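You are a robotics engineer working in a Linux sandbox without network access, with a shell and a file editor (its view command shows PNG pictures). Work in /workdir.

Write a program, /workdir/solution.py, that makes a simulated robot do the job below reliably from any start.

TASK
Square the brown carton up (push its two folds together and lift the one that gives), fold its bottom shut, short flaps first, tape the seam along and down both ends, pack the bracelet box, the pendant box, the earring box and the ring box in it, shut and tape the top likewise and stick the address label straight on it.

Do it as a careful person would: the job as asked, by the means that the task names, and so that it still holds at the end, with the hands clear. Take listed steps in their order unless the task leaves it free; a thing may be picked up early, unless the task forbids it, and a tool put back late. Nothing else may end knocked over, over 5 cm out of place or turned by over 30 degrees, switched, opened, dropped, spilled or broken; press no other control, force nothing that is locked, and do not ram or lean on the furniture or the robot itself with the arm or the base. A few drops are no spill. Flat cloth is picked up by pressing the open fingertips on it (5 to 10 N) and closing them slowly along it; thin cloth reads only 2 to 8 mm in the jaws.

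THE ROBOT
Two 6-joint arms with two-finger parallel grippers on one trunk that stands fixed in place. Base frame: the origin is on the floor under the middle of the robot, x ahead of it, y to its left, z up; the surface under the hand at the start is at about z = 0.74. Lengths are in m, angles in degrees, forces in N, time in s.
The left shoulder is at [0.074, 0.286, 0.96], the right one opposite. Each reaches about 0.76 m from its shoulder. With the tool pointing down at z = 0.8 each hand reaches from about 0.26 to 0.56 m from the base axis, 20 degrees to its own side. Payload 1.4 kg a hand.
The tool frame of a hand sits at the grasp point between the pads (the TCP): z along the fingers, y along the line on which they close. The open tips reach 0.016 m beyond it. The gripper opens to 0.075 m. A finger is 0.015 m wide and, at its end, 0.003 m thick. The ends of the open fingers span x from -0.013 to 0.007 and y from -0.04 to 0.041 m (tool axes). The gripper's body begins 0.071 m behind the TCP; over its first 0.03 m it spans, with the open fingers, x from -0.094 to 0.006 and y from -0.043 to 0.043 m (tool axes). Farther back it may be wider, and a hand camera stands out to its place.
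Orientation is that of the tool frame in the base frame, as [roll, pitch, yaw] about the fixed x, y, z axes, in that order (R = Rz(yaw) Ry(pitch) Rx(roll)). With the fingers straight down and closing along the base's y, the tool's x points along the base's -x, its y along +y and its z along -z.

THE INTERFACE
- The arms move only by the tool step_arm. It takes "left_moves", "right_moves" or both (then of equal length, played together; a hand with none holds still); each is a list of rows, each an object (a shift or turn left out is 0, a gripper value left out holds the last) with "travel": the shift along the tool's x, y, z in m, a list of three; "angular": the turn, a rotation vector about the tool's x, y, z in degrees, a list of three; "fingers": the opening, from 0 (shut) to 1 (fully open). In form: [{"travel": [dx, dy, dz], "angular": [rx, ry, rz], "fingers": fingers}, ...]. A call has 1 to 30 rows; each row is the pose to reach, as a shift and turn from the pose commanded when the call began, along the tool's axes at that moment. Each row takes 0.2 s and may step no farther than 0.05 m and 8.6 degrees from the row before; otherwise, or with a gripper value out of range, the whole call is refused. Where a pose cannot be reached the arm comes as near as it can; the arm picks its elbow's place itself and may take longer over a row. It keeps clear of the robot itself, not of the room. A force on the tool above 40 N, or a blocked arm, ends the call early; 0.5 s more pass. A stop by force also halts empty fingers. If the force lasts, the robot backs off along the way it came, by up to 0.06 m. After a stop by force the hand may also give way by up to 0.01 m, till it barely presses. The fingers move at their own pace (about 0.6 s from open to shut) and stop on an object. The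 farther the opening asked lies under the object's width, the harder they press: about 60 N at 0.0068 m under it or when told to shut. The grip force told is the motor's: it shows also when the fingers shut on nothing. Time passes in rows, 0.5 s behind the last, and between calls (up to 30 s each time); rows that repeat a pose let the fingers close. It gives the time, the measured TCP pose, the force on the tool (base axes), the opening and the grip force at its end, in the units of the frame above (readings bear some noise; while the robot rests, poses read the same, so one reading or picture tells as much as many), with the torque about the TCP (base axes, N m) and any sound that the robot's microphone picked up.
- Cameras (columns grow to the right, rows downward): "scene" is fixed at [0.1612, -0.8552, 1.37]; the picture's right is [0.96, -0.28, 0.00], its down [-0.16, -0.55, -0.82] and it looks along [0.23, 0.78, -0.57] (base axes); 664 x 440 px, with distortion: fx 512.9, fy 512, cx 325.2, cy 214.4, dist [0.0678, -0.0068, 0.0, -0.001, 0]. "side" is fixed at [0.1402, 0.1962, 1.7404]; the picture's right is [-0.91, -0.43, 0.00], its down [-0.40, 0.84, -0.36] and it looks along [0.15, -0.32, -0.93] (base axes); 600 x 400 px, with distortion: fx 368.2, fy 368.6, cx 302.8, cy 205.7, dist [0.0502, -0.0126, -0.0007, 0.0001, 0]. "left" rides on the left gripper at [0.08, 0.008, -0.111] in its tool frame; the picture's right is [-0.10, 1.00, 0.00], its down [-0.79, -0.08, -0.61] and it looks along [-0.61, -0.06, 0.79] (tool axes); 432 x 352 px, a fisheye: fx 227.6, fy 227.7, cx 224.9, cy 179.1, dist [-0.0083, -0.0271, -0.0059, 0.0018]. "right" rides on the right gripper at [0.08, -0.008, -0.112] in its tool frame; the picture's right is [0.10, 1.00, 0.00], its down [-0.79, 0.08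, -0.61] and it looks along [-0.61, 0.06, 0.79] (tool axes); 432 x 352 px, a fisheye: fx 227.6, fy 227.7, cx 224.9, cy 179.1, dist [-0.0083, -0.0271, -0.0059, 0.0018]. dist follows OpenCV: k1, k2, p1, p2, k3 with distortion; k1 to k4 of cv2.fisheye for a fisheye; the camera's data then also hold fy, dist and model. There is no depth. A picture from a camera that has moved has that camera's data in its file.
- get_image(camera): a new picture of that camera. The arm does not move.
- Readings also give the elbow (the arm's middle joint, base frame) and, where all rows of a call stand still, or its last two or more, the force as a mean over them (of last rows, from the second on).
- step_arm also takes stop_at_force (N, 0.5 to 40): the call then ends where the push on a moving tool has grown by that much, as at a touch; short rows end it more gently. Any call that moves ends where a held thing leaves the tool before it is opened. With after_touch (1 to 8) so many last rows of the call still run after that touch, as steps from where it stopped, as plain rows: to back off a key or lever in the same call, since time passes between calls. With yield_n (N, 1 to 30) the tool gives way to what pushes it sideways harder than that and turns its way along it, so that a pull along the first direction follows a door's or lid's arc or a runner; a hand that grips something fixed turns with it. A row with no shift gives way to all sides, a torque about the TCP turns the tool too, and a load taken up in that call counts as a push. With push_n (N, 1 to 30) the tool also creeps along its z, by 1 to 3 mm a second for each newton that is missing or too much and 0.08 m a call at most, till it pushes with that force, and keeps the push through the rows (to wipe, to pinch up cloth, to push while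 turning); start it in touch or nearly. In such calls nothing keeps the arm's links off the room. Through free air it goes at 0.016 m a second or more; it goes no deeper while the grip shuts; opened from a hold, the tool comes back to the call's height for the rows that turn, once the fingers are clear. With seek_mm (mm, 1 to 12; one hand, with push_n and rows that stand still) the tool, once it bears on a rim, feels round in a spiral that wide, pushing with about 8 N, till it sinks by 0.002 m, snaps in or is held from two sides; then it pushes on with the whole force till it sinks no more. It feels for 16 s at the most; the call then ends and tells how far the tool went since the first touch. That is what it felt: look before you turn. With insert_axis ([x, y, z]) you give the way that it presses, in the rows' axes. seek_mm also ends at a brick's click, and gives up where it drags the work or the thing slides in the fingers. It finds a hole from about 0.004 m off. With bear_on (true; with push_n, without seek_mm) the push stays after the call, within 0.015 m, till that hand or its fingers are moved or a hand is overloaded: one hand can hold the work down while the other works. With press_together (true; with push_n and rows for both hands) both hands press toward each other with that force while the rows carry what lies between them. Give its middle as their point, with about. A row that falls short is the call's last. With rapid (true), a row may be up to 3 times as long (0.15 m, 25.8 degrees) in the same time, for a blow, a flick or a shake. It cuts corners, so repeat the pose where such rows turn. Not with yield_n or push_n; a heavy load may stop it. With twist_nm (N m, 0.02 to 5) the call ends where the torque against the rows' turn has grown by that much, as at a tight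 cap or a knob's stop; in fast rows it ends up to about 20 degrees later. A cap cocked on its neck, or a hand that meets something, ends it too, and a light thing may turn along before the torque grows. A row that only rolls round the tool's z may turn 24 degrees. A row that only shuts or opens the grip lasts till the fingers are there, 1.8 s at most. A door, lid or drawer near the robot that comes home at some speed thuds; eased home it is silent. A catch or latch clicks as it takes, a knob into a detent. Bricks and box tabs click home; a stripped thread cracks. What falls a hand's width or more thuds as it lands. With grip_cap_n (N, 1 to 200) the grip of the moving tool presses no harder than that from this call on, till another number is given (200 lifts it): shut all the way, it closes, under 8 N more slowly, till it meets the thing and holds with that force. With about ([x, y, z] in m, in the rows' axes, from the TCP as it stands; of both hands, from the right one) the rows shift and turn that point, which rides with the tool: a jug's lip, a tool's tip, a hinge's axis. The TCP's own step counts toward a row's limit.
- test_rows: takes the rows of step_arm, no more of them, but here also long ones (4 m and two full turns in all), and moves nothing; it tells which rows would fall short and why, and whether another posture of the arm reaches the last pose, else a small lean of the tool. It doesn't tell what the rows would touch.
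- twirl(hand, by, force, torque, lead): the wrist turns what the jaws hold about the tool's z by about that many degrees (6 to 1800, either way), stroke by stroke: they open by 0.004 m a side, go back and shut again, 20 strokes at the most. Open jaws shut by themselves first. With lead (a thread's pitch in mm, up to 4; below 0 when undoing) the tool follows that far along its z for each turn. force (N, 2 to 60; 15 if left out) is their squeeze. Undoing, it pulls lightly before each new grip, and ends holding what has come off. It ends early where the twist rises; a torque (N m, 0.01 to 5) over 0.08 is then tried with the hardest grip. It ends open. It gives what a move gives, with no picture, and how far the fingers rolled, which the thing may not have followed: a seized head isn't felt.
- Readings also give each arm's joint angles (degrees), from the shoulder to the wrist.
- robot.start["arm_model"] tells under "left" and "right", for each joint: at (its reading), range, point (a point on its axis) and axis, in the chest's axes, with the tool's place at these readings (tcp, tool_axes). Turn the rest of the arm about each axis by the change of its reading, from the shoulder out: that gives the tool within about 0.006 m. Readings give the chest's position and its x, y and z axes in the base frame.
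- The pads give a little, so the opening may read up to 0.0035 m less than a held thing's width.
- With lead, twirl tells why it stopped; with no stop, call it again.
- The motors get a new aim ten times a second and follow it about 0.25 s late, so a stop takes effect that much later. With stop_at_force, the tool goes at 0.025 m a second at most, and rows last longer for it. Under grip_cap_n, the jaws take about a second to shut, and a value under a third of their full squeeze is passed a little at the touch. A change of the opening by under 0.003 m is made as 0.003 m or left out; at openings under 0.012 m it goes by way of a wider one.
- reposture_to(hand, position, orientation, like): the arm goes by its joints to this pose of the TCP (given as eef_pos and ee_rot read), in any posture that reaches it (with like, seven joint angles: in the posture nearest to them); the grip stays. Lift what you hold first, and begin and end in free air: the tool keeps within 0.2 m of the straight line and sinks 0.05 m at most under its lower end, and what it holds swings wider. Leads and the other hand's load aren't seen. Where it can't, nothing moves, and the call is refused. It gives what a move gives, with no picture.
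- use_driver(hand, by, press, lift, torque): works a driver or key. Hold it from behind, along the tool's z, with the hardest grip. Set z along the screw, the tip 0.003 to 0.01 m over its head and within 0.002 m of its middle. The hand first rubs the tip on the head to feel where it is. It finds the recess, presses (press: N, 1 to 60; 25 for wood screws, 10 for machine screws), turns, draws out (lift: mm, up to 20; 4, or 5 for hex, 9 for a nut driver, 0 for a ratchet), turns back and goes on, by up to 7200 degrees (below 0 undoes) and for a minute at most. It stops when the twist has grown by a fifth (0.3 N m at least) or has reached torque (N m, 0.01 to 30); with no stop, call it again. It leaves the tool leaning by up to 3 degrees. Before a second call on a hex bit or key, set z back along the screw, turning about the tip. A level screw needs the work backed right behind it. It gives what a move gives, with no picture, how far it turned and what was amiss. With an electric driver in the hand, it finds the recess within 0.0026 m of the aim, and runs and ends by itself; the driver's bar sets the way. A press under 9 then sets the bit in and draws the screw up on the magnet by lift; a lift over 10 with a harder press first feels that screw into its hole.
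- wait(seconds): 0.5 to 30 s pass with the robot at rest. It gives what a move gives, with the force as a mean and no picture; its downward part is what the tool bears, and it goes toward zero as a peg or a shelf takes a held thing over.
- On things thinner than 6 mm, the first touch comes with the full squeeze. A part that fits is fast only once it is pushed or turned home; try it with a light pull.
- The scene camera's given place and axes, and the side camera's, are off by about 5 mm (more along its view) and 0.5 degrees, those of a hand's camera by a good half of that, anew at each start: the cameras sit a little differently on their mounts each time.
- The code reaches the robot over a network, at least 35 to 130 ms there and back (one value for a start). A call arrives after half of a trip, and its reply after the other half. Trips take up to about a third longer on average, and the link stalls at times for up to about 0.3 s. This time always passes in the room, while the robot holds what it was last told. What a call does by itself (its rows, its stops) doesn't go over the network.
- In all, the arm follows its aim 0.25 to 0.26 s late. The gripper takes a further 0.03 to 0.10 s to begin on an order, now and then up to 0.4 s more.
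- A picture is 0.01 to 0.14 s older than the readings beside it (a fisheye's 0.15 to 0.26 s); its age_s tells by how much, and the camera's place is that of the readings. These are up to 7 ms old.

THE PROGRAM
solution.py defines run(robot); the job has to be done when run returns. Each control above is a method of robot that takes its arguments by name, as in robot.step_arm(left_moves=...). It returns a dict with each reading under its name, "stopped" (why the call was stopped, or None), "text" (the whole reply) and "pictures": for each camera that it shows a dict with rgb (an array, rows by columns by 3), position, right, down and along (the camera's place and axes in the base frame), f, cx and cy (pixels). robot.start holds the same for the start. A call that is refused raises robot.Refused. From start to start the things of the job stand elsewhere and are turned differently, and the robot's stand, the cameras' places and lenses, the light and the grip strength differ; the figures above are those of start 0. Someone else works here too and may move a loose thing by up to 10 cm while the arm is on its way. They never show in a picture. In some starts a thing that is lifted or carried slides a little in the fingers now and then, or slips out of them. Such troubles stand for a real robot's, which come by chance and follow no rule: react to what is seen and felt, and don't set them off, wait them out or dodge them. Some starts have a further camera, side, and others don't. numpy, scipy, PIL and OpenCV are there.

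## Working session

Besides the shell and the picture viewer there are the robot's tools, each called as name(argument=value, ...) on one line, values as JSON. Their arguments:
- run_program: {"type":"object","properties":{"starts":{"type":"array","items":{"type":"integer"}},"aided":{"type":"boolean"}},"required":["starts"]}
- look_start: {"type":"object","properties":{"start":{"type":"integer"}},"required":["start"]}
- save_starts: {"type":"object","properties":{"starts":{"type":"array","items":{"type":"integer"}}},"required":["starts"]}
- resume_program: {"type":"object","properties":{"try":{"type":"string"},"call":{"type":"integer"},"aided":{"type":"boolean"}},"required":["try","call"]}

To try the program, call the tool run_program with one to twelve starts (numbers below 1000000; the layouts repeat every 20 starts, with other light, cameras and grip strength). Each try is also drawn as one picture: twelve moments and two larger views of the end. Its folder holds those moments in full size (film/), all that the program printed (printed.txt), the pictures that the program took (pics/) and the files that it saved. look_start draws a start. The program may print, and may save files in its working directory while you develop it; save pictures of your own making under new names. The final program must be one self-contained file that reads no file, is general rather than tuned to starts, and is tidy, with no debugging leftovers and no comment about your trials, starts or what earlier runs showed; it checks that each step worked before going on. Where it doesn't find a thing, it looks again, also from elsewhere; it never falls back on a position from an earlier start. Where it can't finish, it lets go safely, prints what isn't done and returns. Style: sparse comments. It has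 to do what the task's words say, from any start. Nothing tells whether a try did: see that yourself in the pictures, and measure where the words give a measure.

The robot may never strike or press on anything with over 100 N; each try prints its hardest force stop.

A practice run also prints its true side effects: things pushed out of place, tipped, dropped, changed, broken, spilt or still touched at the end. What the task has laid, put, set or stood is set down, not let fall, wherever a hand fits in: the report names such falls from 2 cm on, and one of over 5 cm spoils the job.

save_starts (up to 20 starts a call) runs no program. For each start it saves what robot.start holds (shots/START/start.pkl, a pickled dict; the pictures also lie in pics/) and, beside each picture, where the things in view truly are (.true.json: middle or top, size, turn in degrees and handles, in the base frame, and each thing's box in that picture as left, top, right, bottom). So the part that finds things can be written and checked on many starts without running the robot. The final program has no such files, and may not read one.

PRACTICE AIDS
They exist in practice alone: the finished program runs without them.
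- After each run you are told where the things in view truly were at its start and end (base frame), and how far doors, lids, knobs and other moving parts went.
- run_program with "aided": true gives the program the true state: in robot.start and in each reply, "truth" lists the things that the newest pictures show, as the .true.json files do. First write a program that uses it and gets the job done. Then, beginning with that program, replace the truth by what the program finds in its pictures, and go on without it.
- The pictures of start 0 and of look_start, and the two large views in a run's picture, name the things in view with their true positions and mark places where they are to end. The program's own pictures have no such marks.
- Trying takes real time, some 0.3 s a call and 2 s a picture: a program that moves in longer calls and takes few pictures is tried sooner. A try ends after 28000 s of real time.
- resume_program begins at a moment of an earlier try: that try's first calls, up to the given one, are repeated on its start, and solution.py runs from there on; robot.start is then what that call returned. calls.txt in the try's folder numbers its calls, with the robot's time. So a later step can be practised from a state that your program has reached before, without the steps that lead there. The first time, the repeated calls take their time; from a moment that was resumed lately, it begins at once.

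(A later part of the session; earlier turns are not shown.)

```bash
cd /workdir; cat src/base.py src/arms.py
```

```text
import numpy as np
import cv2
from scipy.optimize import least_squares
from scipy.sparse.csgraph import dijkstra
from scipy.spatial.transform import Rotation as Rot

TABLE = 0.74
X, Y, Z = np.eye(3)
HANDS = ('left', 'right')
STIFFNESS = np.array([95.0, 95.0, 95.0, 29.0, 14.0, 13.0])
PLAY = np.array([0.15, 0.1, 0.0, 0.2, 0.3, 0.35])
DRAG = np.array([[0.5, 0.97, 0.87, 0.93, 0.9, 0.85], [0.45, 1.25, 1.17, 1.0, 0.87, 0.75]])


class Failed(Exception):
    pass


def vec(*a):
    return np.array(a, float)


def unit(v):
    return np.asarray(v, float) / np.linalg.norm(v)


def turn(axis, deg):
    return Rot.from_rotvec(unit(axis) * np.radians(deg)).as_matrix()


def rotvec(R):
    return Rot.from_matrix(R).as_rotvec(degrees=True)


def wrap(a, period=360.0):
    return (a + period / 2) % period - period / 2


def frame(R=np.eye(3), p=(0, 0, 0)):
    T = np.eye(4)
    T[:3, :3], T[:3, 3] = R, p
    return T


def inv(T):
    return frame(T[:3, :3].T, -T[:3, :3].T @ T[:3, 3])


def at(T, pts):
    return np.asarray(pts, float) @ T[:3, :3].T + T[:3, 3]


def shifted(T, d):
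    return frame(T[:3, :3], T[:3, 3] + d)


def tool(p, z, x):
    """Tool pose with the fingers along z and the camera side towards x."""
    z = unit(z)
    x = unit(np.asarray(x, float) - z * np.dot(x, z))
    return frame(np.column_stack([x, np.cross(z, x), z]), p)


def down(p, yaw=0.0):
    return tool(p, -Z, turn(Z, yaw) @ -X)


def blend(A, B, s):
    w = Rot.from_matrix(A[:3, :3].T @ B[:3, :3]).as_rotvec()
    return frame(A[:3, :3] @ Rot.from_rotvec(w * s).as_matrix(), A[:3, 3] + s * (B[:3, 3] - A[:3, 3]))


def apart(A, B):
    return np.linalg.norm(A[:3, 3] - B[:3, 3]), np.linalg.norm(rotvec(A[:3, :3].T @ B[:3, :3]))


class Kinematics:
    JOINTS = [0, 1, 3, 4, 5, 6]

    def __init__(self, model, chest):
        pick = lambda key: np.array(model[key], float)[self.JOINTS]
        self.q0, self.limits = pick('at'), pick('range')
        self.points = pick('point') + chest
        self.axes = np.array([unit(a) for a in pick('axis')])
        axes = Rot.from_matrix(np.array(model['tool_axes']).T).as_matrix()
        self.tcp = frame(axes, np.array(model['tcp']) + chest)
        self.cross = [np.cross(np.eye(3), a) for a in self.axes]
        level = vec(0, 0, 90, 0, 90, 0)
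        p, T = self.joint_places(level), self.forward(level)
        self.shoulder, self.upper, self.fore, self.neck = p[1] - p[0], p[2, 2] - p[1, 2], p[3] - p[2], p[4, 0] - p[3, 0]
        self.hand = (T[:3, 3] - p[3] - self.neck * X) @ T[:3, :3]

    def chain(self, q):
        T, links = np.eye(4), []
        for K, p, a in zip(self.cross, self.points, np.radians(q - self.q0)):
            R = np.eye(3) + np.sin(a) * K + (1 - np.cos(a)) * K @ K
            T = T @ frame(R, p - R @ p)
            links.append(T)
        return links

    def forward(self, q):
        return self.chain(q)[-1] @ self.tcp

    def joint_places(self, q):
        return np.array([at(L, p) for L, p in zip(self.chain(q), self.points)])

    def jacobian(self, q):
        links = self.chain(q)
        T = links[-1] @ self.tcp
        axes = np.array([L[:3, :3] @ a for L, a in zip(links, self.axes)])
        points = np.array([at(L, p) for L, p in zip(links, self.points)])
        return T, np.vstack([np.cross(axes, T[:3, 3] - points).T, axes.T])

    def posed(self, q):
        """Tool poses, and the places of shoulder, elbow, wrist bend and wrist, for joint angles of any leading shape."""
        q, side = np.radians(q)[..., None], self.axes[0, 2]
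        bearing, lean, yaw, roll = side * q[..., 0, :], q[..., 1, :], side * (np.pi / 2 - q[..., 4, :]), side * q[..., 5, :]
        fore = lean + q[..., 2, :] - np.pi / 2
        pitch = fore + q[..., 3, :]
        out = X * np.cos(bearing) + Y * np.sin(bearing)
        along = lambda t: out * np.cos(t) - Z * np.sin(t)
        over = lambda t: along(t - np.pi / 2)
        shoulder = self.points[0] + out * self.shoulder[0] + Z * self.shoulder[2]
        elbow = shoulder + self.upper * over(lean)
        bend = elbow + self.fore[0] * along(fore) + self.fore[2] * over(fore)
        wrist = bend + self.neck * along(pitch)
        z = along(pitch) * np.cos(yaw) + np.cross(Z, out) * np.sin(yaw)
        x = -over(pitch) * np.cos(roll) - np.cross(z, over(pitch)) * np.sin(roll)
        T = np.zeros(z.shape[:-1] + (4, 4))
        T[..., :3, :], T[..., 3, 3] = np.stack([x, np.cross(z, x), z, wrist + self.hand[0] * x + self.hand[2] * z], -1), 1
        links = [shoulder, elbow, bend - self.fore[0] * along(fore), bend, wrist, wrist + 0.05 * over(pitch)]
        return T, np.stack(links, -2)

    def solve(self, T, offset=0.0):
        """Joint angles for poses (any leading shape), and how many degrees are left to the nearest joint limit."""
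        x, z = T[..., :3, 0], T[..., :3, 2]
        wrist = T[..., :3, 3] - self.hand[0] * x - self.hand[2] * z - self.points[0]
        bearing = np.arctan2(wrist[..., 1], wrist[..., 0])
        c, s = np.cos(bearing), np.sin(bearing)
        out, across = c * z[..., 0] + s * z[..., 1], c * z[..., 1] - s * z[..., 0]
        pitch, yaw = np.arctan2(-z[..., 2], out), np.arcsin(np.clip(across, -1, 1))
        up = np.stack([c * np.sin(pitch), s * np.sin(pitch), np.cos(pitch)], -1)
        roll = np.arctan2((T[..., :3, 1] * up).sum(-1), -(x * up).sum(-1))
        r = np.hypot(wrist[..., 0], wrist[..., 1]) - self.neck * np.cos(pitch) - self.shoulder[0]
        h = wrist[..., 2] + self.neck * np.sin(pitch) - self.shoulder[2]
        a, b = self.upper, np.hypot(self.fore[0], self.fore[2])
        stretch = (r * r + h * h - a * a - b * b) / (2 * a * b)
        bend = np.arccos(np.clip(stretch, -1, 1))
        lean = np.arctan2(r, h) - np.arctan2(b * np.sin(bend), a + b * np.cos(bend))
        elbow = bend + np.arctan2(self.fore[2], self.fore[0])
        side = self.axes[0, 2]
        q = np.degrees(np.stack([side * bearing, lean, elbow, pitch - lean - elbow + np.pi / 2,
                                 np.pi / 2 - side * yaw, side * roll], -1))
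        room = np.minimum(q - offset - self.limits[:, 0], self.limits[:, 1] - q + offset).min(-1)
        return q, np.minimum(room, (0.96 - stretch) * 100)


class View:
    """One picture with its camera model; T is the camera's pose (right, down, along)."""

    def __init__(self, pic):
        self.rgb = np.ascontiguousarray(pic['rgb'])
        R = np.column_stack([pic['right'], pic['down'], pic['along']])
        self.T = frame(Rot.from_matrix(R).as_matrix(), pic['position'])
        self.f = vec(pic['f'], pic.get('fy', pic['f']))
        self.c = vec(pic['cx'], pic['cy'])
        self.dist = np.array(pic.get('dist', np.zeros(5)), float)
        self.fisheye = pic.get('model') == 'fisheye'

    def project(self, pts, T=None):
        p = at(inv(self.T if T is None else T), pts)
        k = self.dist
        if self.fisheye:
            r = np.maximum(np.hypot(p[..., 0], p[..., 1]), 1e-9)
            t = np.minimum(np.arctan2(r, p[..., 2]), 1.35)
            s = t * t
            xy = p[..., :2] * (t * (1 + s * (k[0] + s * (k[1] + s * (k[2] + s * k[3])))) / r)[..., None]
        else:
            x, y = (p[..., i] / np.maximum(p[..., 2], 1e-3) for i in (0, 1))
            s = np.minimum(x * x + y * y, 2.0)
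            g = 1 + s * (k[0] + s * (k[1] + s * k[4]))
            xy = np.stack([x * g + 2 * k[2] * x * y + k[3] * (s + 2 * x * x),
                           y * g + 2 * k[3] * x * y + k[2] * (s + 2 * y * y)], -1)
        return xy * self.f + self.c

    def rays(self, px):
        xy = ((np.asarray(px, float) - self.c) / self.f).reshape(-1, 1, 2)
        undo = cv2.fisheye.undistortPoints if self.fisheye else cv2.undistortPoints
        xy = undo(xy, np.eye(3), self.dist).reshape(-1, 2)
        d = np.column_stack([xy, np.ones(len(xy))]) @ self.T[:3, :3].T
        return d / np.linalg.norm(d, axis=1, keepdims=True)

    def on_level(self, px, z):
        d = self.rays(px)
        return self.T[:3, 3] + d * ((z - self.T[2, 3]) / d[:, 2:])

class Arms:
    """Moves the hands by true poses, making up for the joints' offsets, friction and softness."""

    def __init__(self, robot):
        self.robot, self.reply = robot, robot.start
        start = robot.start
        self.kin = {h: Kinematics(start['arm_model'][h], vec(*start['chest position'])) for h in HANDS}
        self.offset = {h: np.zeros(6) for h in HANDS}
        self.mount = {h: inv(self.read(h)) @ View(start['pictures'][h]).T for h in HANDS}
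        self.fixed = {c: View(p).T for c, p in start['pictures'].items() if c not in HANDS}
        self.given = {**self.mount, **self.fixed}
        self.drag = {h: DRAG.copy() for h in HANDS}
        self.heading = {h: np.zeros(6) for h in HANDS}
        self.load = dict.fromkeys(HANDS, (0.0, Z))
        self.sent, self.aim, self.push, self.trim = {}, {}, {}, {}
        for hand in HANDS:
            self.rest(hand)

    def rest(self, hand):
        self.sent[hand] = self.read(hand)
        self.aim[hand] = self.joints(hand)
        self.push[hand] = np.zeros(6)
        self.trim[hand] = np.zeros(6)

    def read(self, hand):
        R = Rot.from_euler('xyz', self.reply[hand + '_ee_rot'], degrees=True).as_matrix()
        return frame(R, self.reply[hand + '_eef_pos'])

    def motors(self, hand):
        return np.array(self.reply[hand + '_joint angles'])[Kinematics.JOINTS]

    def joints(self, hand):
        return self.motors(hand) + self.offset[hand] - PLAY * self.heading[hand]

    def pose(self, hand):
        return self.kin[hand].forward(self.joints(hand))

    def told(self, hand):
        return self.kin[hand].forward(self.aim[hand])

    def width(self, hand):
        return self.reply[hand + '_grip_width']

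    def force(self, hand):
        return vec(*self.reply[hand + '_ft_force'])

    def look(self, camera):
        view = View(self.robot.get_image(camera=camera)['pictures'][camera])
        view.name = camera
        view.T = self.pose(camera) @ self.mount[camera] if camera in HANDS else self.fixed[camera]
        view.hands = {h: (self.joints(h), self.width(h)) for h in HANDS}
        return view

    def wait(self, seconds=0.5):
        self.reply = self.robot.wait(seconds=seconds)

    def solve(self, hand, goal):
        return self.kin[hand].solve(goal, self.offset[hand])

    def commands(self, hand, path, push):
        """For each point of a joint path: the point, the joints' headings and the pose to ask of the motors."""
        kin, heading, reached, out = self.kin[hand], self.heading[hand], self.joints(hand), []
        for i, q in enumerate(path):
            moving = np.abs(q - reached) > 0.15
            heading, reached = np.where(moving, np.sign(q - reached), heading), np.where(moving, q, reached)
            self.trim[hand] = self.trim[hand] * np.exp(-np.abs(q - (path[i - 1] if i else self.aim[hand])).max() / 25)
            wrench = self.push[hand] + (push - self.push[hand]) * (i + 1) / len(path)
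            T, J = kin.jacobian(q)
            weight, centre = self.load[hand]
            wrench = wrench + weight * np.r_[Z, np.cross(T[:3, :3] @ centre, Z)]
            motor = q - self.offset[hand] + self.trim[hand] + np.degrees(J.T @ wrench / STIFFNESS)
            motor += heading * (PLAY + np.where(heading > 0, *self.drag[hand]))
            out.append((q, heading, kin.forward(np.clip(motor, kin.limits[:, 0] + 0.5, kin.limits[:, 1] - 0.5))))
        self.push[hand] = push
        return out

    def play(self, paths, fingers=None, push=None, **options):
        """Runs lists of joint angles, one a row; returns why the motion stopped, or None."""
        n = max(len(p) for p in paths.values())
        push = {h: np.r_[push[h], 0, 0, 0][:6] if push and h in push else self.push[h] for h in paths}
        plan = {h: self.commands(h, p + p[-1:] * (n - len(p)), push[h]) for h, p in paths.items()}
        rows, last = [], dict(self.sent)
        for i in range(n):
            parts = 1 + int(max(max(apart(last[h], plan[h][i][2]) / vec(0.048, 8.2)) for h in paths))
            rows += [{h: (*plan[h][i][:2], blend(last[h], plan[h][i][2], (k + 1) / parts)) for h in paths}
                     for k in range(parts)]
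            last = {h: plan[h][i][2] for h in paths}
        while rows:
            count = len(rows) if len(rows) <= 30 else min(30, len(rows) - 6)
            count = next((i for i in range(1, count) for h in paths if apart(self.sent[h], rows[i][h][2])[1] > 160), count)
            now, rows = rows[:count], rows[count:]
            moves = {}
            for hand in paths:
                steps = [inv(self.sent[hand]) @ row[hand][2] for row in now]
                moves[hand + '_moves'] = [{'travel': D[:3, 3].tolist(), 'angular': rotvec(D[:3, :3]).tolist()}
                                          for D in steps]
                if fingers and hand in fingers:
                    moves[hand + '_moves'][0]['fingers'] = float(np.clip(fingers[hand] / 0.075, 0, 1))
            self.reply = self.robot.step_arm(**moves, **options)
            for hand in paths:
                self.aim[hand], self.heading[hand], self.sent[hand] = now[-1][hand]
            stop = self.reply['stopped'] or next((k for k in self.reply if 'out of reach' in k), None)
            if stop:
                for hand in paths:
                    self.rest(hand)
                return stop
        return None

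    def learn(self, hand, rate=0.25):
        """Refines the joints' friction from where a move through free air has ended."""
        error = np.clip((self.aim[hand] - self.joints(hand)) * self.heading[hand], -0.6, 0.6)
        self.drag[hand] += rate * error * np.array([self.heading[hand] > 0, self.heading[hand] < 0])

    def correct(self, *hands):
        """Carries what the last move through free air fell short by into the following moves."""
        for hand in hands:
            self.trim[hand] = self.trim[hand] + 0.8 * np.clip(self.aim[hand] - self.joints(hand), -2, 2)

    def go(self, speed=0.2, spin=35.0, fingers=None, hold=0, **options):
        """Moves one or both hands through waypoints, side by side, at speed (m/s) and spin (deg/s)."""
        ways = {h: options.pop(h) for h in HANDS if h in options}
        ways = {h: [self.told(h)] + (list(w) if isinstance(w, list) else [w]) for h, w in ways.items()}
        legs = max(len(w) for w in ways.values()) - 1
        ways = {h: w + w[-1:] * (legs + 1 - len(w)) for h, w in ways.items()}
        cost = [max(max(apart(w[i], w[i + 1]) / vec(speed, spin)) for w in ways.values()) / 0.2 + 1e-6
                for i in range(legs)]
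        ends = np.r_[0, np.cumsum(cost)]
        marks = np.interp(np.linspace(0, ends[-1], int(np.ceil(ends[-1])) + 1)[1:], ends, np.arange(legs + 1))
        index = np.minimum(marks.astype(int), legs - 1)
        paths = {}
        for hand, w in ways.items():
            path, room = self.solve(hand, np.array([blend(w[i], w[i + 1], s - i) for i, s in zip(index, marks)]))
            if room.min() < 0:
                print('MISS', hand, round(room.min(), 1), np.round(path[room.argmin()]))
            paths[hand] = list(path) + [path[-1]] * hold
        if fingers is not None and not isinstance(fingers, dict):
            fingers = dict.fromkeys(ways, fingers)
        return self.play(paths, fingers, **options)

    def swing(self, rate=40.0, fingers=None, hold=0, **goals):
        """Moves straight in joint space to joint angles, or through a list of them."""
        paths = {}
        for hand, way in goals.items():
            path = [self.aim[hand]]
            for q in way if isinstance(way, list) else [way]:
                n = 1 + int(np.abs((q - path[-1]) * vec(1.3, 1.3, 1, 1, 1, 0.8)).max() / rate / 0.2)
                path += list(np.linspace(path[-1], q, n + 1)[1:])
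            paths[hand] = path[1:] + path[-1:] * hold
        if fingers is not None and not isinstance(fingers, dict):
            fingers = dict.fromkeys(goals, fingers)
        return self.play(paths, fingers)

    def grip(self, hand, opening, **options):
        return self.play({hand: [self.aim[hand]]}, {hand: opening}, **options)
```

```bash
cd /workdir; cat src/room.py src/carton.py src/turning.py src/folding.py src/dev.py
```

```text
def skin(pieces, step=0.02):
    """Points along the edges of convex pieces."""
    pts = []
    for piece in pieces:
        for i, p in enumerate(piece):
            for j in (i ^ 1, i ^ 2, i ^ 4):
                if i < j:
                    pts += list(np.linspace(p, piece[j], 2 + int(np.linalg.norm(piece[j] - p) / step)))
    pts = np.array(pts)
    return pts[np.unique(np.round(pts / (0.5 * step)), axis=0, return_index=True)[1]]


def solid(T, *size):
    return inv(T), vec(*size) / 2


def around(T, pts):
    """The block in the axes of T that holds some points given in them."""
    return solid(T @ frame(p=(pts.min(0) + pts.max(0)) / 2), *np.ptp(pts, axis=0))


def gap_to(pts, solids):
    """Signed distance from points (any leading shape) to the nearest of some blocks."""
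    gap = np.full(pts.shape[:-1], 1.0)
    for T, half in solids:
        d = np.abs(at(T, pts)) - half
        gap = np.minimum(gap, np.sqrt((np.maximum(d, 0) ** 2).sum(-1)) + np.minimum(d.max(-1), 0))
    return gap


def carried(T, pts):
    return pts @ np.swapaxes(T[..., :3, :3], -1, -2) + T[..., None, :3, 3]


PLATFORM = solid(frame(p=(-0.04, 0, 0.43)), 0.43, 1.0, 0.89)
TABLETOP = solid(frame(p=(0.6, 0, TABLE - 0.05)), 1.0, 2.0, 0.1)
SKINS = {w: skin(hand_shape(w)) for w in (0.0, 0.03, 0.055, 0.075)}
PARK = vec(-20, 0, 100, 72, 90, 0)


def hand_skin(opening, behind=-1.0):
    pts = SKINS[min(SKINS, key=lambda w: abs(w - opening))]
    return pts[pts[:, 2] < -behind]


def arm_balls(links):
    """Centres of balls, 0.04 in radius, along the forearm and round the wrist."""
    forearm = [links[..., 2, :] + s * (links[..., 3, :] - links[..., 2, :]) for s in (0, 0.25, 0.5, 0.75)]
    return np.concatenate([np.stack(forearm, -2), links[..., 3:, :]], -2)


def other(hand):
    return HANDS[1 - HANDS.index(hand)]


class Room:
    """What is known to stand where, and ways for the arms between it."""

    def __init__(self, arms):
        self.arms, self.things = arms, {}
        self.held = {hand: np.zeros((0, 3)) for hand in HANDS}

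    def solids(self, *skip):
        return [s for name, group in self.things.items() if name not in skip for s in group]

    def arm(self, hand, q=None, opening=None):
        """Blocks round an arm and what it holds."""
        T, links = self.arms.kin[hand].posed(self.arms.aim[hand] if q is None else q)
        pieces = hand_shape(self.arms.width(hand) if opening is None else opening)
        blocks = [around(T, p) for p in pieces + [self.held[hand]] if len(p)]
        for i, j in ((0, 1), (2, 3), (3, 4), (4, 5)):
            link = links[j] - links[i]
            blocks.append(solid(tool((links[i] + links[j]) / 2, link, Y + 0.3 * X), 0.07, 0.07, np.linalg.norm(link) + 0.07))
        return blocks

    def gaps(self, hand, q, opening, solids, work=(), behind=0.02):
        """Room (m) at joint angles: to limits, robot, solids, and, but for the fingertips, to table and work."""
        kin = self.arms.kin[hand]
        T, links = kin.posed(q)
        motors = q - self.arms.offset[hand]
        slack = np.minimum(motors - kin.limits[:, 0], kin.limits[:, 1] - motors).min(-1)
        whole, rest = np.vstack([hand_skin(opening), self.held[hand]]), hand_skin(opening, behind)
        return np.min([slack / 250, gap_to(carried(T, whole), solids).min(-1),
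                       gap_to(carried(kin.posed(motors)[0], hand_skin(opening)), [PLATFORM]).min(-1) + 0.005,
                       gap_to(carried(T, rest), [TABLETOP, *work]).min(-1),
                       gap_to(arm_balls(links), [TABLETOP, *solids, *work]).min(-1) - 0.04,
                       gap_to(arm_balls(links), [PLATFORM]).min(-1) - 0.025], axis=0)

    def ease(self, hand, T, opening, solids, work=(), behind=0.02):
        """As gaps, for poses; those out of reach are not looked into."""
        q, slack = self.arms.solve(hand, T)
        gap = slack / 250
        gap[slack > 0] = np.minimum(gap[slack > 0], self.gaps(hand, q[slack > 0], opening, solids, work, behind))
        return gap

    def route(self, hand, goal, opening, margin=0.035):
        """Joint angles to pass on a short way to goal that keeps off everything."""
        arms, start = self.arms, self.arms.aim[hand]
        solids = self.solids() + self.arm(other(hand)) + [TABLETOP]
        ends = arms.kin[hand].posed(np.array([start, goal]))[0]
        moves = [(up * Z - back * T[:3, 2], T) for T in ends for up, back in ((0.05, 0), (0.12, 0), (0.2, 0), (0, 0.05), (0.06, 0.08))]
        near, slack = arms.solve(hand, np.array([shifted(T, d) for d, T in moves]))
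        rng = np.random.default_rng(0)
        mix = rng.uniform(0, 1, (120, 1)) * (goal - start) + start + rng.normal(0, 1, (120, 6)) * (12, 14, 14, 20, 12, 12) - (0, 15, 0, 10, 0, 0)
        nodes = np.vstack([near[slack > 1], PARK, mix])
        nodes = np.vstack([start, goal, nodes[self.gaps(hand, nodes, opening, solids) > 0.01][:45]])
        weight = vec(1.3, 1.3, 1, 0.7, 0.7, 0.4)
        cost = np.linalg.norm((nodes[:, None] - nodes) * weight, axis=-1) + 8
        tight = np.minimum(self.gaps(hand, nodes[:2], opening, solids), margin) - 0.003
        known = {}
        for _ in range(250):
            before = dijkstra(cost, indices=1, return_predecessors=True)[1]
            way = [0]
            for _ in nodes:
                if way[-1] != 1:
                    way.append(before[way[-1]])
            fresh = [(i, j) for i, j in zip(way, way[1:]) if (min(i, j), max(i, j)) not in known]
            if not fresh:
                break
            for i, j in fresh:
                q = np.linspace(nodes[i], nodes[j], 3 + int(cost[i, j] / 4))
                away = np.linalg.norm((q[:, None] - nodes[:2]) * weight, axis=-1)
                short = np.minimum(margin, (tight + away / 1500).min(1)) - self.gaps(hand, q, opening, solids)
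                known[min(i, j), max(i, j)] = short.max()
                cost[i, j] = cost[j, i] = cost[i, j] + 20000 * max(short.max(), 0)
        worst = max(known.get((min(i, j), max(i, j)), 1.0) for i, j in zip(way, way[1:]))
        print('   route', hand, len(way), len(known), round(worst, 3), np.round(tight, 3))
        if worst > margin - 0.005:
            raise Failed(f'the {hand} arm finds no free way')
        return list(nodes[way[1:]])

    def travel(self, hand, goal, fingers=None, rate=45.0):
        """Takes an arm through free air to a pose or to joint angles."""
        arms = self.arms
        q = goal if goal.ndim == 1 else arms.solve(hand, goal)[0]
        opening = max(arms.width(hand), fingers or 0)
        stop = arms.swing(rate, fingers, **{hand: self.route(hand, q, opening)})
        if stop:
            raise Failed(f'the {hand} arm was stopped on its way: {stop}')

    def park(self, *hands):
        for hand in hands or HANDS:
            if np.abs(self.arms.aim[hand] - PARK).max() > 3:
                self.travel(hand, PARK)
LONG, WIDE, FLAP, BOARD = 0.2, 0.14, 0.0715, 0.0035
WALLS = ('front', 'right', 'back', 'left')


def plates(skew=90.0, bottom=(0, 0, 0, 0), top=(0, 0, 0, 0)):
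    """Pose and size of each wall and flap, seen from the front wall: x along it, y towards the top, z inwards."""
    out, corner = {}, vec(-LONG / 2, 0, BOARD)
    for i, name in enumerate(WALLS):
        length, half = ((LONG, 0.048), (WIDE, 0.044))[i % 2]
        R = turn(Y, -(skew * (i % 2) + 180 * (i // 2)))
        wall = frame(R, corner + R @ vec(length / 2, 0, -BOARD / 2))
        corner = corner + R[:, 0] * length
        out[name + ' wall'] = wall, vec(length, 2 * half, BOARD)
        for end, side, folds in (('bottom', -1, bottom), ('top', 1, top)):
            hinge = frame(turn(X, side * folds[i]), (0, side * half, 0))
            out[f'{name} {end} flap'] = wall @ hinge @ frame(p=(0, side * FLAP / 2, 0)), vec(length - 0.005, FLAP, BOARD)
    return out
HALF = vec(0.1035, 0.1195, 0.0735)
SHUT = 0.04975


def resting(R, xy, ends, lift=0.0):
    """Pose of the carton's middle when it is turned by R and its lowest edge is lift above the table."""
    corners = block((-HALF[0], HALF[0]), ends, (-HALF[2], HALF[2])) @ R.T
    return frame(R, (*xy[:2], TABLE + lift - corners[:, 2].min()))


def rolled(U, degrees, edge):
    """U tipped away from the robot about an edge that runs along its x."""
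    hinge = frame(p=(0, *edge))
    return U @ hinge @ frame(turn(X, -degrees)) @ inv(hinge)


def hull(U, ends):
    return [around(U, block((-HALF[0], HALF[0]), ends, (-HALF[2], HALF[2])))]


def stand_up(room, U, depth, place):
    """Takes the carton, which lies open towards -y of U, by its upper flap and stands it at place (x, y, yaw)."""
    arms = room.arms
    ends, edge = (-HALF[1], depth), (depth, -HALF[2])
    first = rolled(U, 15, edge)
    last = resting(turn(Z, place[2]) @ turn(X, -90), place, ends)
    way = [first] + [resting(T[:3, :3], T[:2, 3], ends, 0.016) for T in (blend(first, last, s) for s in np.linspace(0.12, 1, 8))]
    parts = {n: solid(frame(p=(0, 0, -HALF[2])) @ T, *size) for n, (T, size) in plates().items()}
    held = [parts.pop('back bottom flap'), parts.pop('back wall')]
    grips = np.array([tool((a, -0.104, 0.0717), turn(Z, yaw) @ Y, side * turn(Z, yaw) @ X)
                      for a in np.arange(-0.06, 0.061, 0.015) for yaw in range(-60, 61, 10) for side in (1, -1)])
    free = np.minimum(gap_to(carried(grips, hand_skin(0.03)), parts.values()).min(-1),
                      gap_to(carried(grips, hand_skin(0.03, 0.049)), held).min(-1))
    grips, free = grips[free > 0.006], free[free > 0.006]
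    poses = np.array([first] * 2 + way + [last, last]) @ grips[:, None]
    poses[:, :2, :3, 3] = (U @ grips)[:, None, :3, 3]
    poses[:, 0, :3, 3] += 0.06 * (U[:3, :3] @ -grips[:, :3, 2].T).T + 0.008 * Z
    poses[:, -1, :3, 3] += 0.05 * Z - 0.02 * poses[:, -1, :3, 2]
    scores = {hand: np.minimum(room.ease(hand, poses, 0.03, room.solids('carton')).min(1), 2.5 * free) for hand in HANDS}
    hand = max(HANDS, key=lambda h: scores[h].max())
    path = list(poses[scores[hand].argmax()])
    print('stand_up', hand, round(scores[hand].max(), 3), grips[scores[hand].argmax()][:3, 2:].T)
    room.things['carton'] = hull(U, ends)
    room.travel(hand, path[0], 0.03)
    arms.go(**{hand: path[0]}, hold=1)
    arms.correct(hand)
    arms.go(**{hand: path[1]}, speed=0.1); st(arms, 'in'); snap(arms, 'side'); carton_truth(arms)
    arms.go(**{hand: path[2]}, speed=0.06)
    arms.grip(hand, 0); st(arms, 'grip'); carton_truth(arms)
    arms.go(**{hand: path[3:-2]}, speed=0.12, spin=25, hold=1); st(arms, 'up'); carton_truth(arms)
    arms.go(**{hand: path[-2]}, speed=0.03, hold=1); st(arms, 'down'); carton_truth(arms)
    arms.grip(hand, 0.03)
    arms.go(**{hand: path[-1]}, speed=0.1)
    room.things['carton'] = hull(last, ends)
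    room.park(hand)
def fingertip(S, p, z, x):
    T = S @ tool(p, z, x)
    return shifted(T, -0.016 * T[:3, 2])


def fold_pair(room, S, reach, drop, most, opening, beside):
    """Folds two facing flaps at once; their creases lie at x = -reach and reach, drop below the origin of S."""
    arms = room.arms
    angles = np.r_[-20, -20, np.linspace(0, most, 10)]
    radii = np.r_[0.1, 0.058, np.linspace(0.058, 0.05, len(angles) - 2)]
    paths, forces = {}, {}
    for hand, side in zip(HANDS, (-1, 1)):
        options = []
        for lean in (5, 15, 25, 35):
            for back in (0, 8, 16):
                path = []
                for k, (t, r) in enumerate(zip(np.radians(angles), radii)):
                    p = vec(side * (reach - r * np.sin(t) + 0.008 * np.cos(t)), 0, r * np.cos(t) + 0.004 * np.sin(t) - drop)
                    fade = np.interp(np.degrees(t), (20, 90), (1, 0))
                    R = turn(X, back * fade) @ turn(Y, side * (lean * fade + 30 * (1 - fade)))
                    path.append(fingertip(S, p if k else (side * (reach + 0.03), 0, 0.1), R @ -Z, R @ X * side))
                gap = room.ease(hand, np.array(path), opening, room.solids('carton') + beside).min()
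                options.append((min(gap, 0.012) - back / 3000 + lean / 20000, gap, lean, back, path))
        best = max(options, key=lambda b: b[0]); print(hand, best[:4])
        paths[hand] = best[-1]
        forces[hand] = [S[:3, :3] @ vec(-side * np.cos(t), 0, -np.sin(t)) for t in np.radians(angles)]
    for hand in HANDS:
        room.travel(hand, paths[hand][0], opening)
    arms.go(**{h: p[:2] for h, p in paths.items()}, speed=0.1, hold=1); st(arms, 'beside'); snap(arms, 'side'); carton_truth(arms)
    arms.correct(*HANDS)
    for k in range(3, 12):
        arms.go(**{h: p[k] for h, p in paths.items()}, speed=0.03, hold=1, push={h: 3.0 * f[k] for h, f in forces.items()}); st(arms, str(angles[k])); carton_truth(arms)
    snap(arms); print(min(room.gaps('left', arms.joints('left')[None], opening, room.arm('right'))))
    arms.wait(10); carton_truth(arms)
    arms.go(**{h: [p[8], p[6], shifted(p[6], 0.04 * Z), p[0]] for h, p in paths.items()}, speed=0.08, push=dict(left=0 * Z, right=0 * Z)); snap(arms); carton_truth(arms)


def fold_short_flaps(room, S):
    walls = [solid(S @ frame(p=(0, y, 0)), 0.2, 0.0035, 0.143) for y in (-0.07175, 0.07175)]
    fold_pair(room, S, 0.10175, 0.004, 135, 0.04, walls)

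import pickle as _pk
np.set_printoptions(precision=4, suppress=True, linewidth=200)
CAM = {'right': frame(np.array([[0.10, 1.0, 0.0], [-0.79, 0.08, -0.61], [-0.61, 0.06, 0.79]]).T, (0.08, -0.008, -0.112)),
       'left': frame(np.array([[-0.10, 1.0, 0.0], [-0.79, -0.08, -0.61], [-0.61, -0.06, 0.79]]).T, (0.08, 0.008, -0.111))}
for _h in CAM: CAM[_h][:3, :3] = Rot.from_matrix(CAM[_h][:3, :3]).as_matrix()


def truth(A):
    return {t['name'].replace('brown carton ', ''): t for t in A.reply.get('truth', [])}


def st(A, tag='', hands=HANDS):
    s = f"[{A.reply['time']:.1f}] {tag} stop={A.reply['stopped']}"
    for h in hands:
        d = A.pose(h)[:3, 3] - A.told(h)[:3, 3]
        s += f" | {h[0]} p{np.round(A.pose(h)[:3,3],3)} lag{np.round(d*1000).astype(int)} {apart(A.pose(h),A.told(h))[1]:.1f}d F{np.round(A.force(h)).astype(int)} w{A.width(h)*1000:.1f}"
    for k in A.reply:
        if 'sound' in k or 'hear' in k or 'micro' in k: s += f" {k}:{A.reply[k]}"
    print(s)


def look_pose(hand, target, dist, direction, up):
    """tool pose whose camera looks at target along direction"""
    a = unit(direction); d = unit(-np.asarray(up, float) + a * np.dot(up, a))
    return frame(np.column_stack([np.cross(d, a), d, a]), np.asarray(target) - a * dist) @ inv(CAM[hand])


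def watchdog(seconds):
    import faulthandler
    faulthandler.dump_traceback_later(seconds, exit=True)


class Counted:
    def __init__(self, robot, calls=0):
        self._r, self.calls, self.start, self.Refused = robot, calls, robot.start, robot.Refused
    def __getattr__(self, name):
        f = getattr(self._r, name)
        def g(**kw):
            self.calls += 1
            r = f(**kw)
            if name != 'get_image':
                odd = [l for l in r['text'].split('\n') if not l.startswith(('time', 'left_', 'right_', 'chest', 'left joints', 'right joints', 'truth')) and l.strip()]
                if odd: print('   TEXT', self.calls, ' / '.join(odd)[:400])
            return r
        return g


def checkpoint(A, name, **extra):
    A.wait(0.5)
    d = {k: v for k, v in A.__dict__.items() if k not in ('robot', 'kin')}
    d['kin'] = {h: k.__dict__ for h, k in A.kin.items()}
    _pk.dump((d, extra, A.robot.calls), open(f'ck_{name}.pkl', 'wb'))
    print('CHECKPOINT', name, 'call', A.robot.calls)


def restore(robot, run, name):
    import glob
    d, extra, calls = _pk.load(open(glob.glob(f'/workdir/runs/{run}*/ck_{name}.pkl')[0], 'rb'))
    A = Arms.__new__(Arms); A.__dict__.update(d); A.robot = Counted(robot, calls)
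    A.kin = {}
    A.__dict__.setdefault('push', {h: np.zeros(6) for h in HANDS})
    A.__dict__.setdefault('trim', {h: np.zeros(6) for h in HANDS})
    A.__dict__.setdefault('load', dict.fromkeys(HANDS, (0.0, Z)))
    A.__dict__.setdefault('drag', {h: DRAG.copy() for h in HANDS})
    s0 = _pk.load(open('/workdir/shots/0/start.pkl', 'rb'))
    for h, k in d['kin'].items():
        A.kin[h] = Kinematics(s0['arm_model'][h], vec(0, 0, 0.96))
        if 'neck' in k: A.kin[h].__dict__.update(k)
    return A, extra


def angles(A):
    T = truth(A)
    s = ' '.join(f"{''.join(w[0] if w != 'back' else 'k' for w in n.split())}={t['now']:.0f}" for n, t in sorted(T.items()) if 'now' in t)
    c = T.get('brown carton')
    print('   ', s, '' if c is None else (c['centre'], c['yaw'], c['tilt']))


_LOG = open('log.txt', 'a', buffering=1) if '/runs/' in __import__('os').getcwd() else None
def print(*a, **k):
    __import__('builtins').print(*a, **k, file=_LOG)


def flat_truth(A):
    T=truth(A); c=vec(*T['inside']['top']); yaw=T['inside']['yaw']
    c=c+turn(Z,yaw)@Y*0.042
    return on_table(c[0],c[1],yaw)


def tip(F, p, z, x):
    T = F @ tool(p, z, x)
    return shifted(T, -0.016 * T[:3, 2])


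def snap(A, *cams):
    for c in cams or ('scene', 'side'):
        A.look(c)




def gun_truth(A):
    t = truth(A).get('red tape gun')
    print('    gun', None if t is None else {k: v for k, v in t.items() if k not in ('name', 'box')})


def carton_truth(A, show=True):
    T = truth(A)
    skew = T['right wall']['now'] if 'right wall' in T else T['left wall']['now'] if 'left wall' in T else 180 - T['back wall']['now']
    f = {e: [T.get(f'{w} {e} flap', {}).get('now', np.nan) for w in WALLS] for e in ('bottom', 'top')}
    M = plates(skew, np.nan_to_num(f['bottom']), np.nan_to_num(f['top'])); M['brown carton'] = M['front wall']
    names = [n for n in M if n in T]
    a = np.array([M[n][0][:3, 3] for n in names]); b = np.array([T[n]['centre'] for n in names])
    R = Rot.align_vectors(b - b.mean(0), a - a.mean(0))[0].as_matrix()
    F = frame(R, b.mean(0) - R @ a.mean(0)); err = np.abs(at(F, a) - b).max()
    F = getattr(A, 'M', np.eye(4)) @ F
    if show: print(f"    carton c{np.round(at(F,(0,0,0.0735)),3)} rpy{np.round(Rot.from_matrix(F[:3,:3]).as_euler('xyz',degrees=True),1)} skew {skew:.0f} bot{f['bottom']} top{f['top']} n{len(names)} err{err*1000:.1f}")
    return F, skew


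def centre_truth(A, show=True):
    F, t = carton_truth(A, show)
    return F @ frame(p=(0.07 * np.cos(np.radians(t)), 0, 0.0035 + 0.07 * np.sin(np.radians(t))))


def stand_truth(A, height):
    K = centre_truth(A); yaw = wrap(yaw_of(K) + 90, 180) - 90
    return frame(turn(Z, yaw), (*K[:2, 3], TABLE + height))
```

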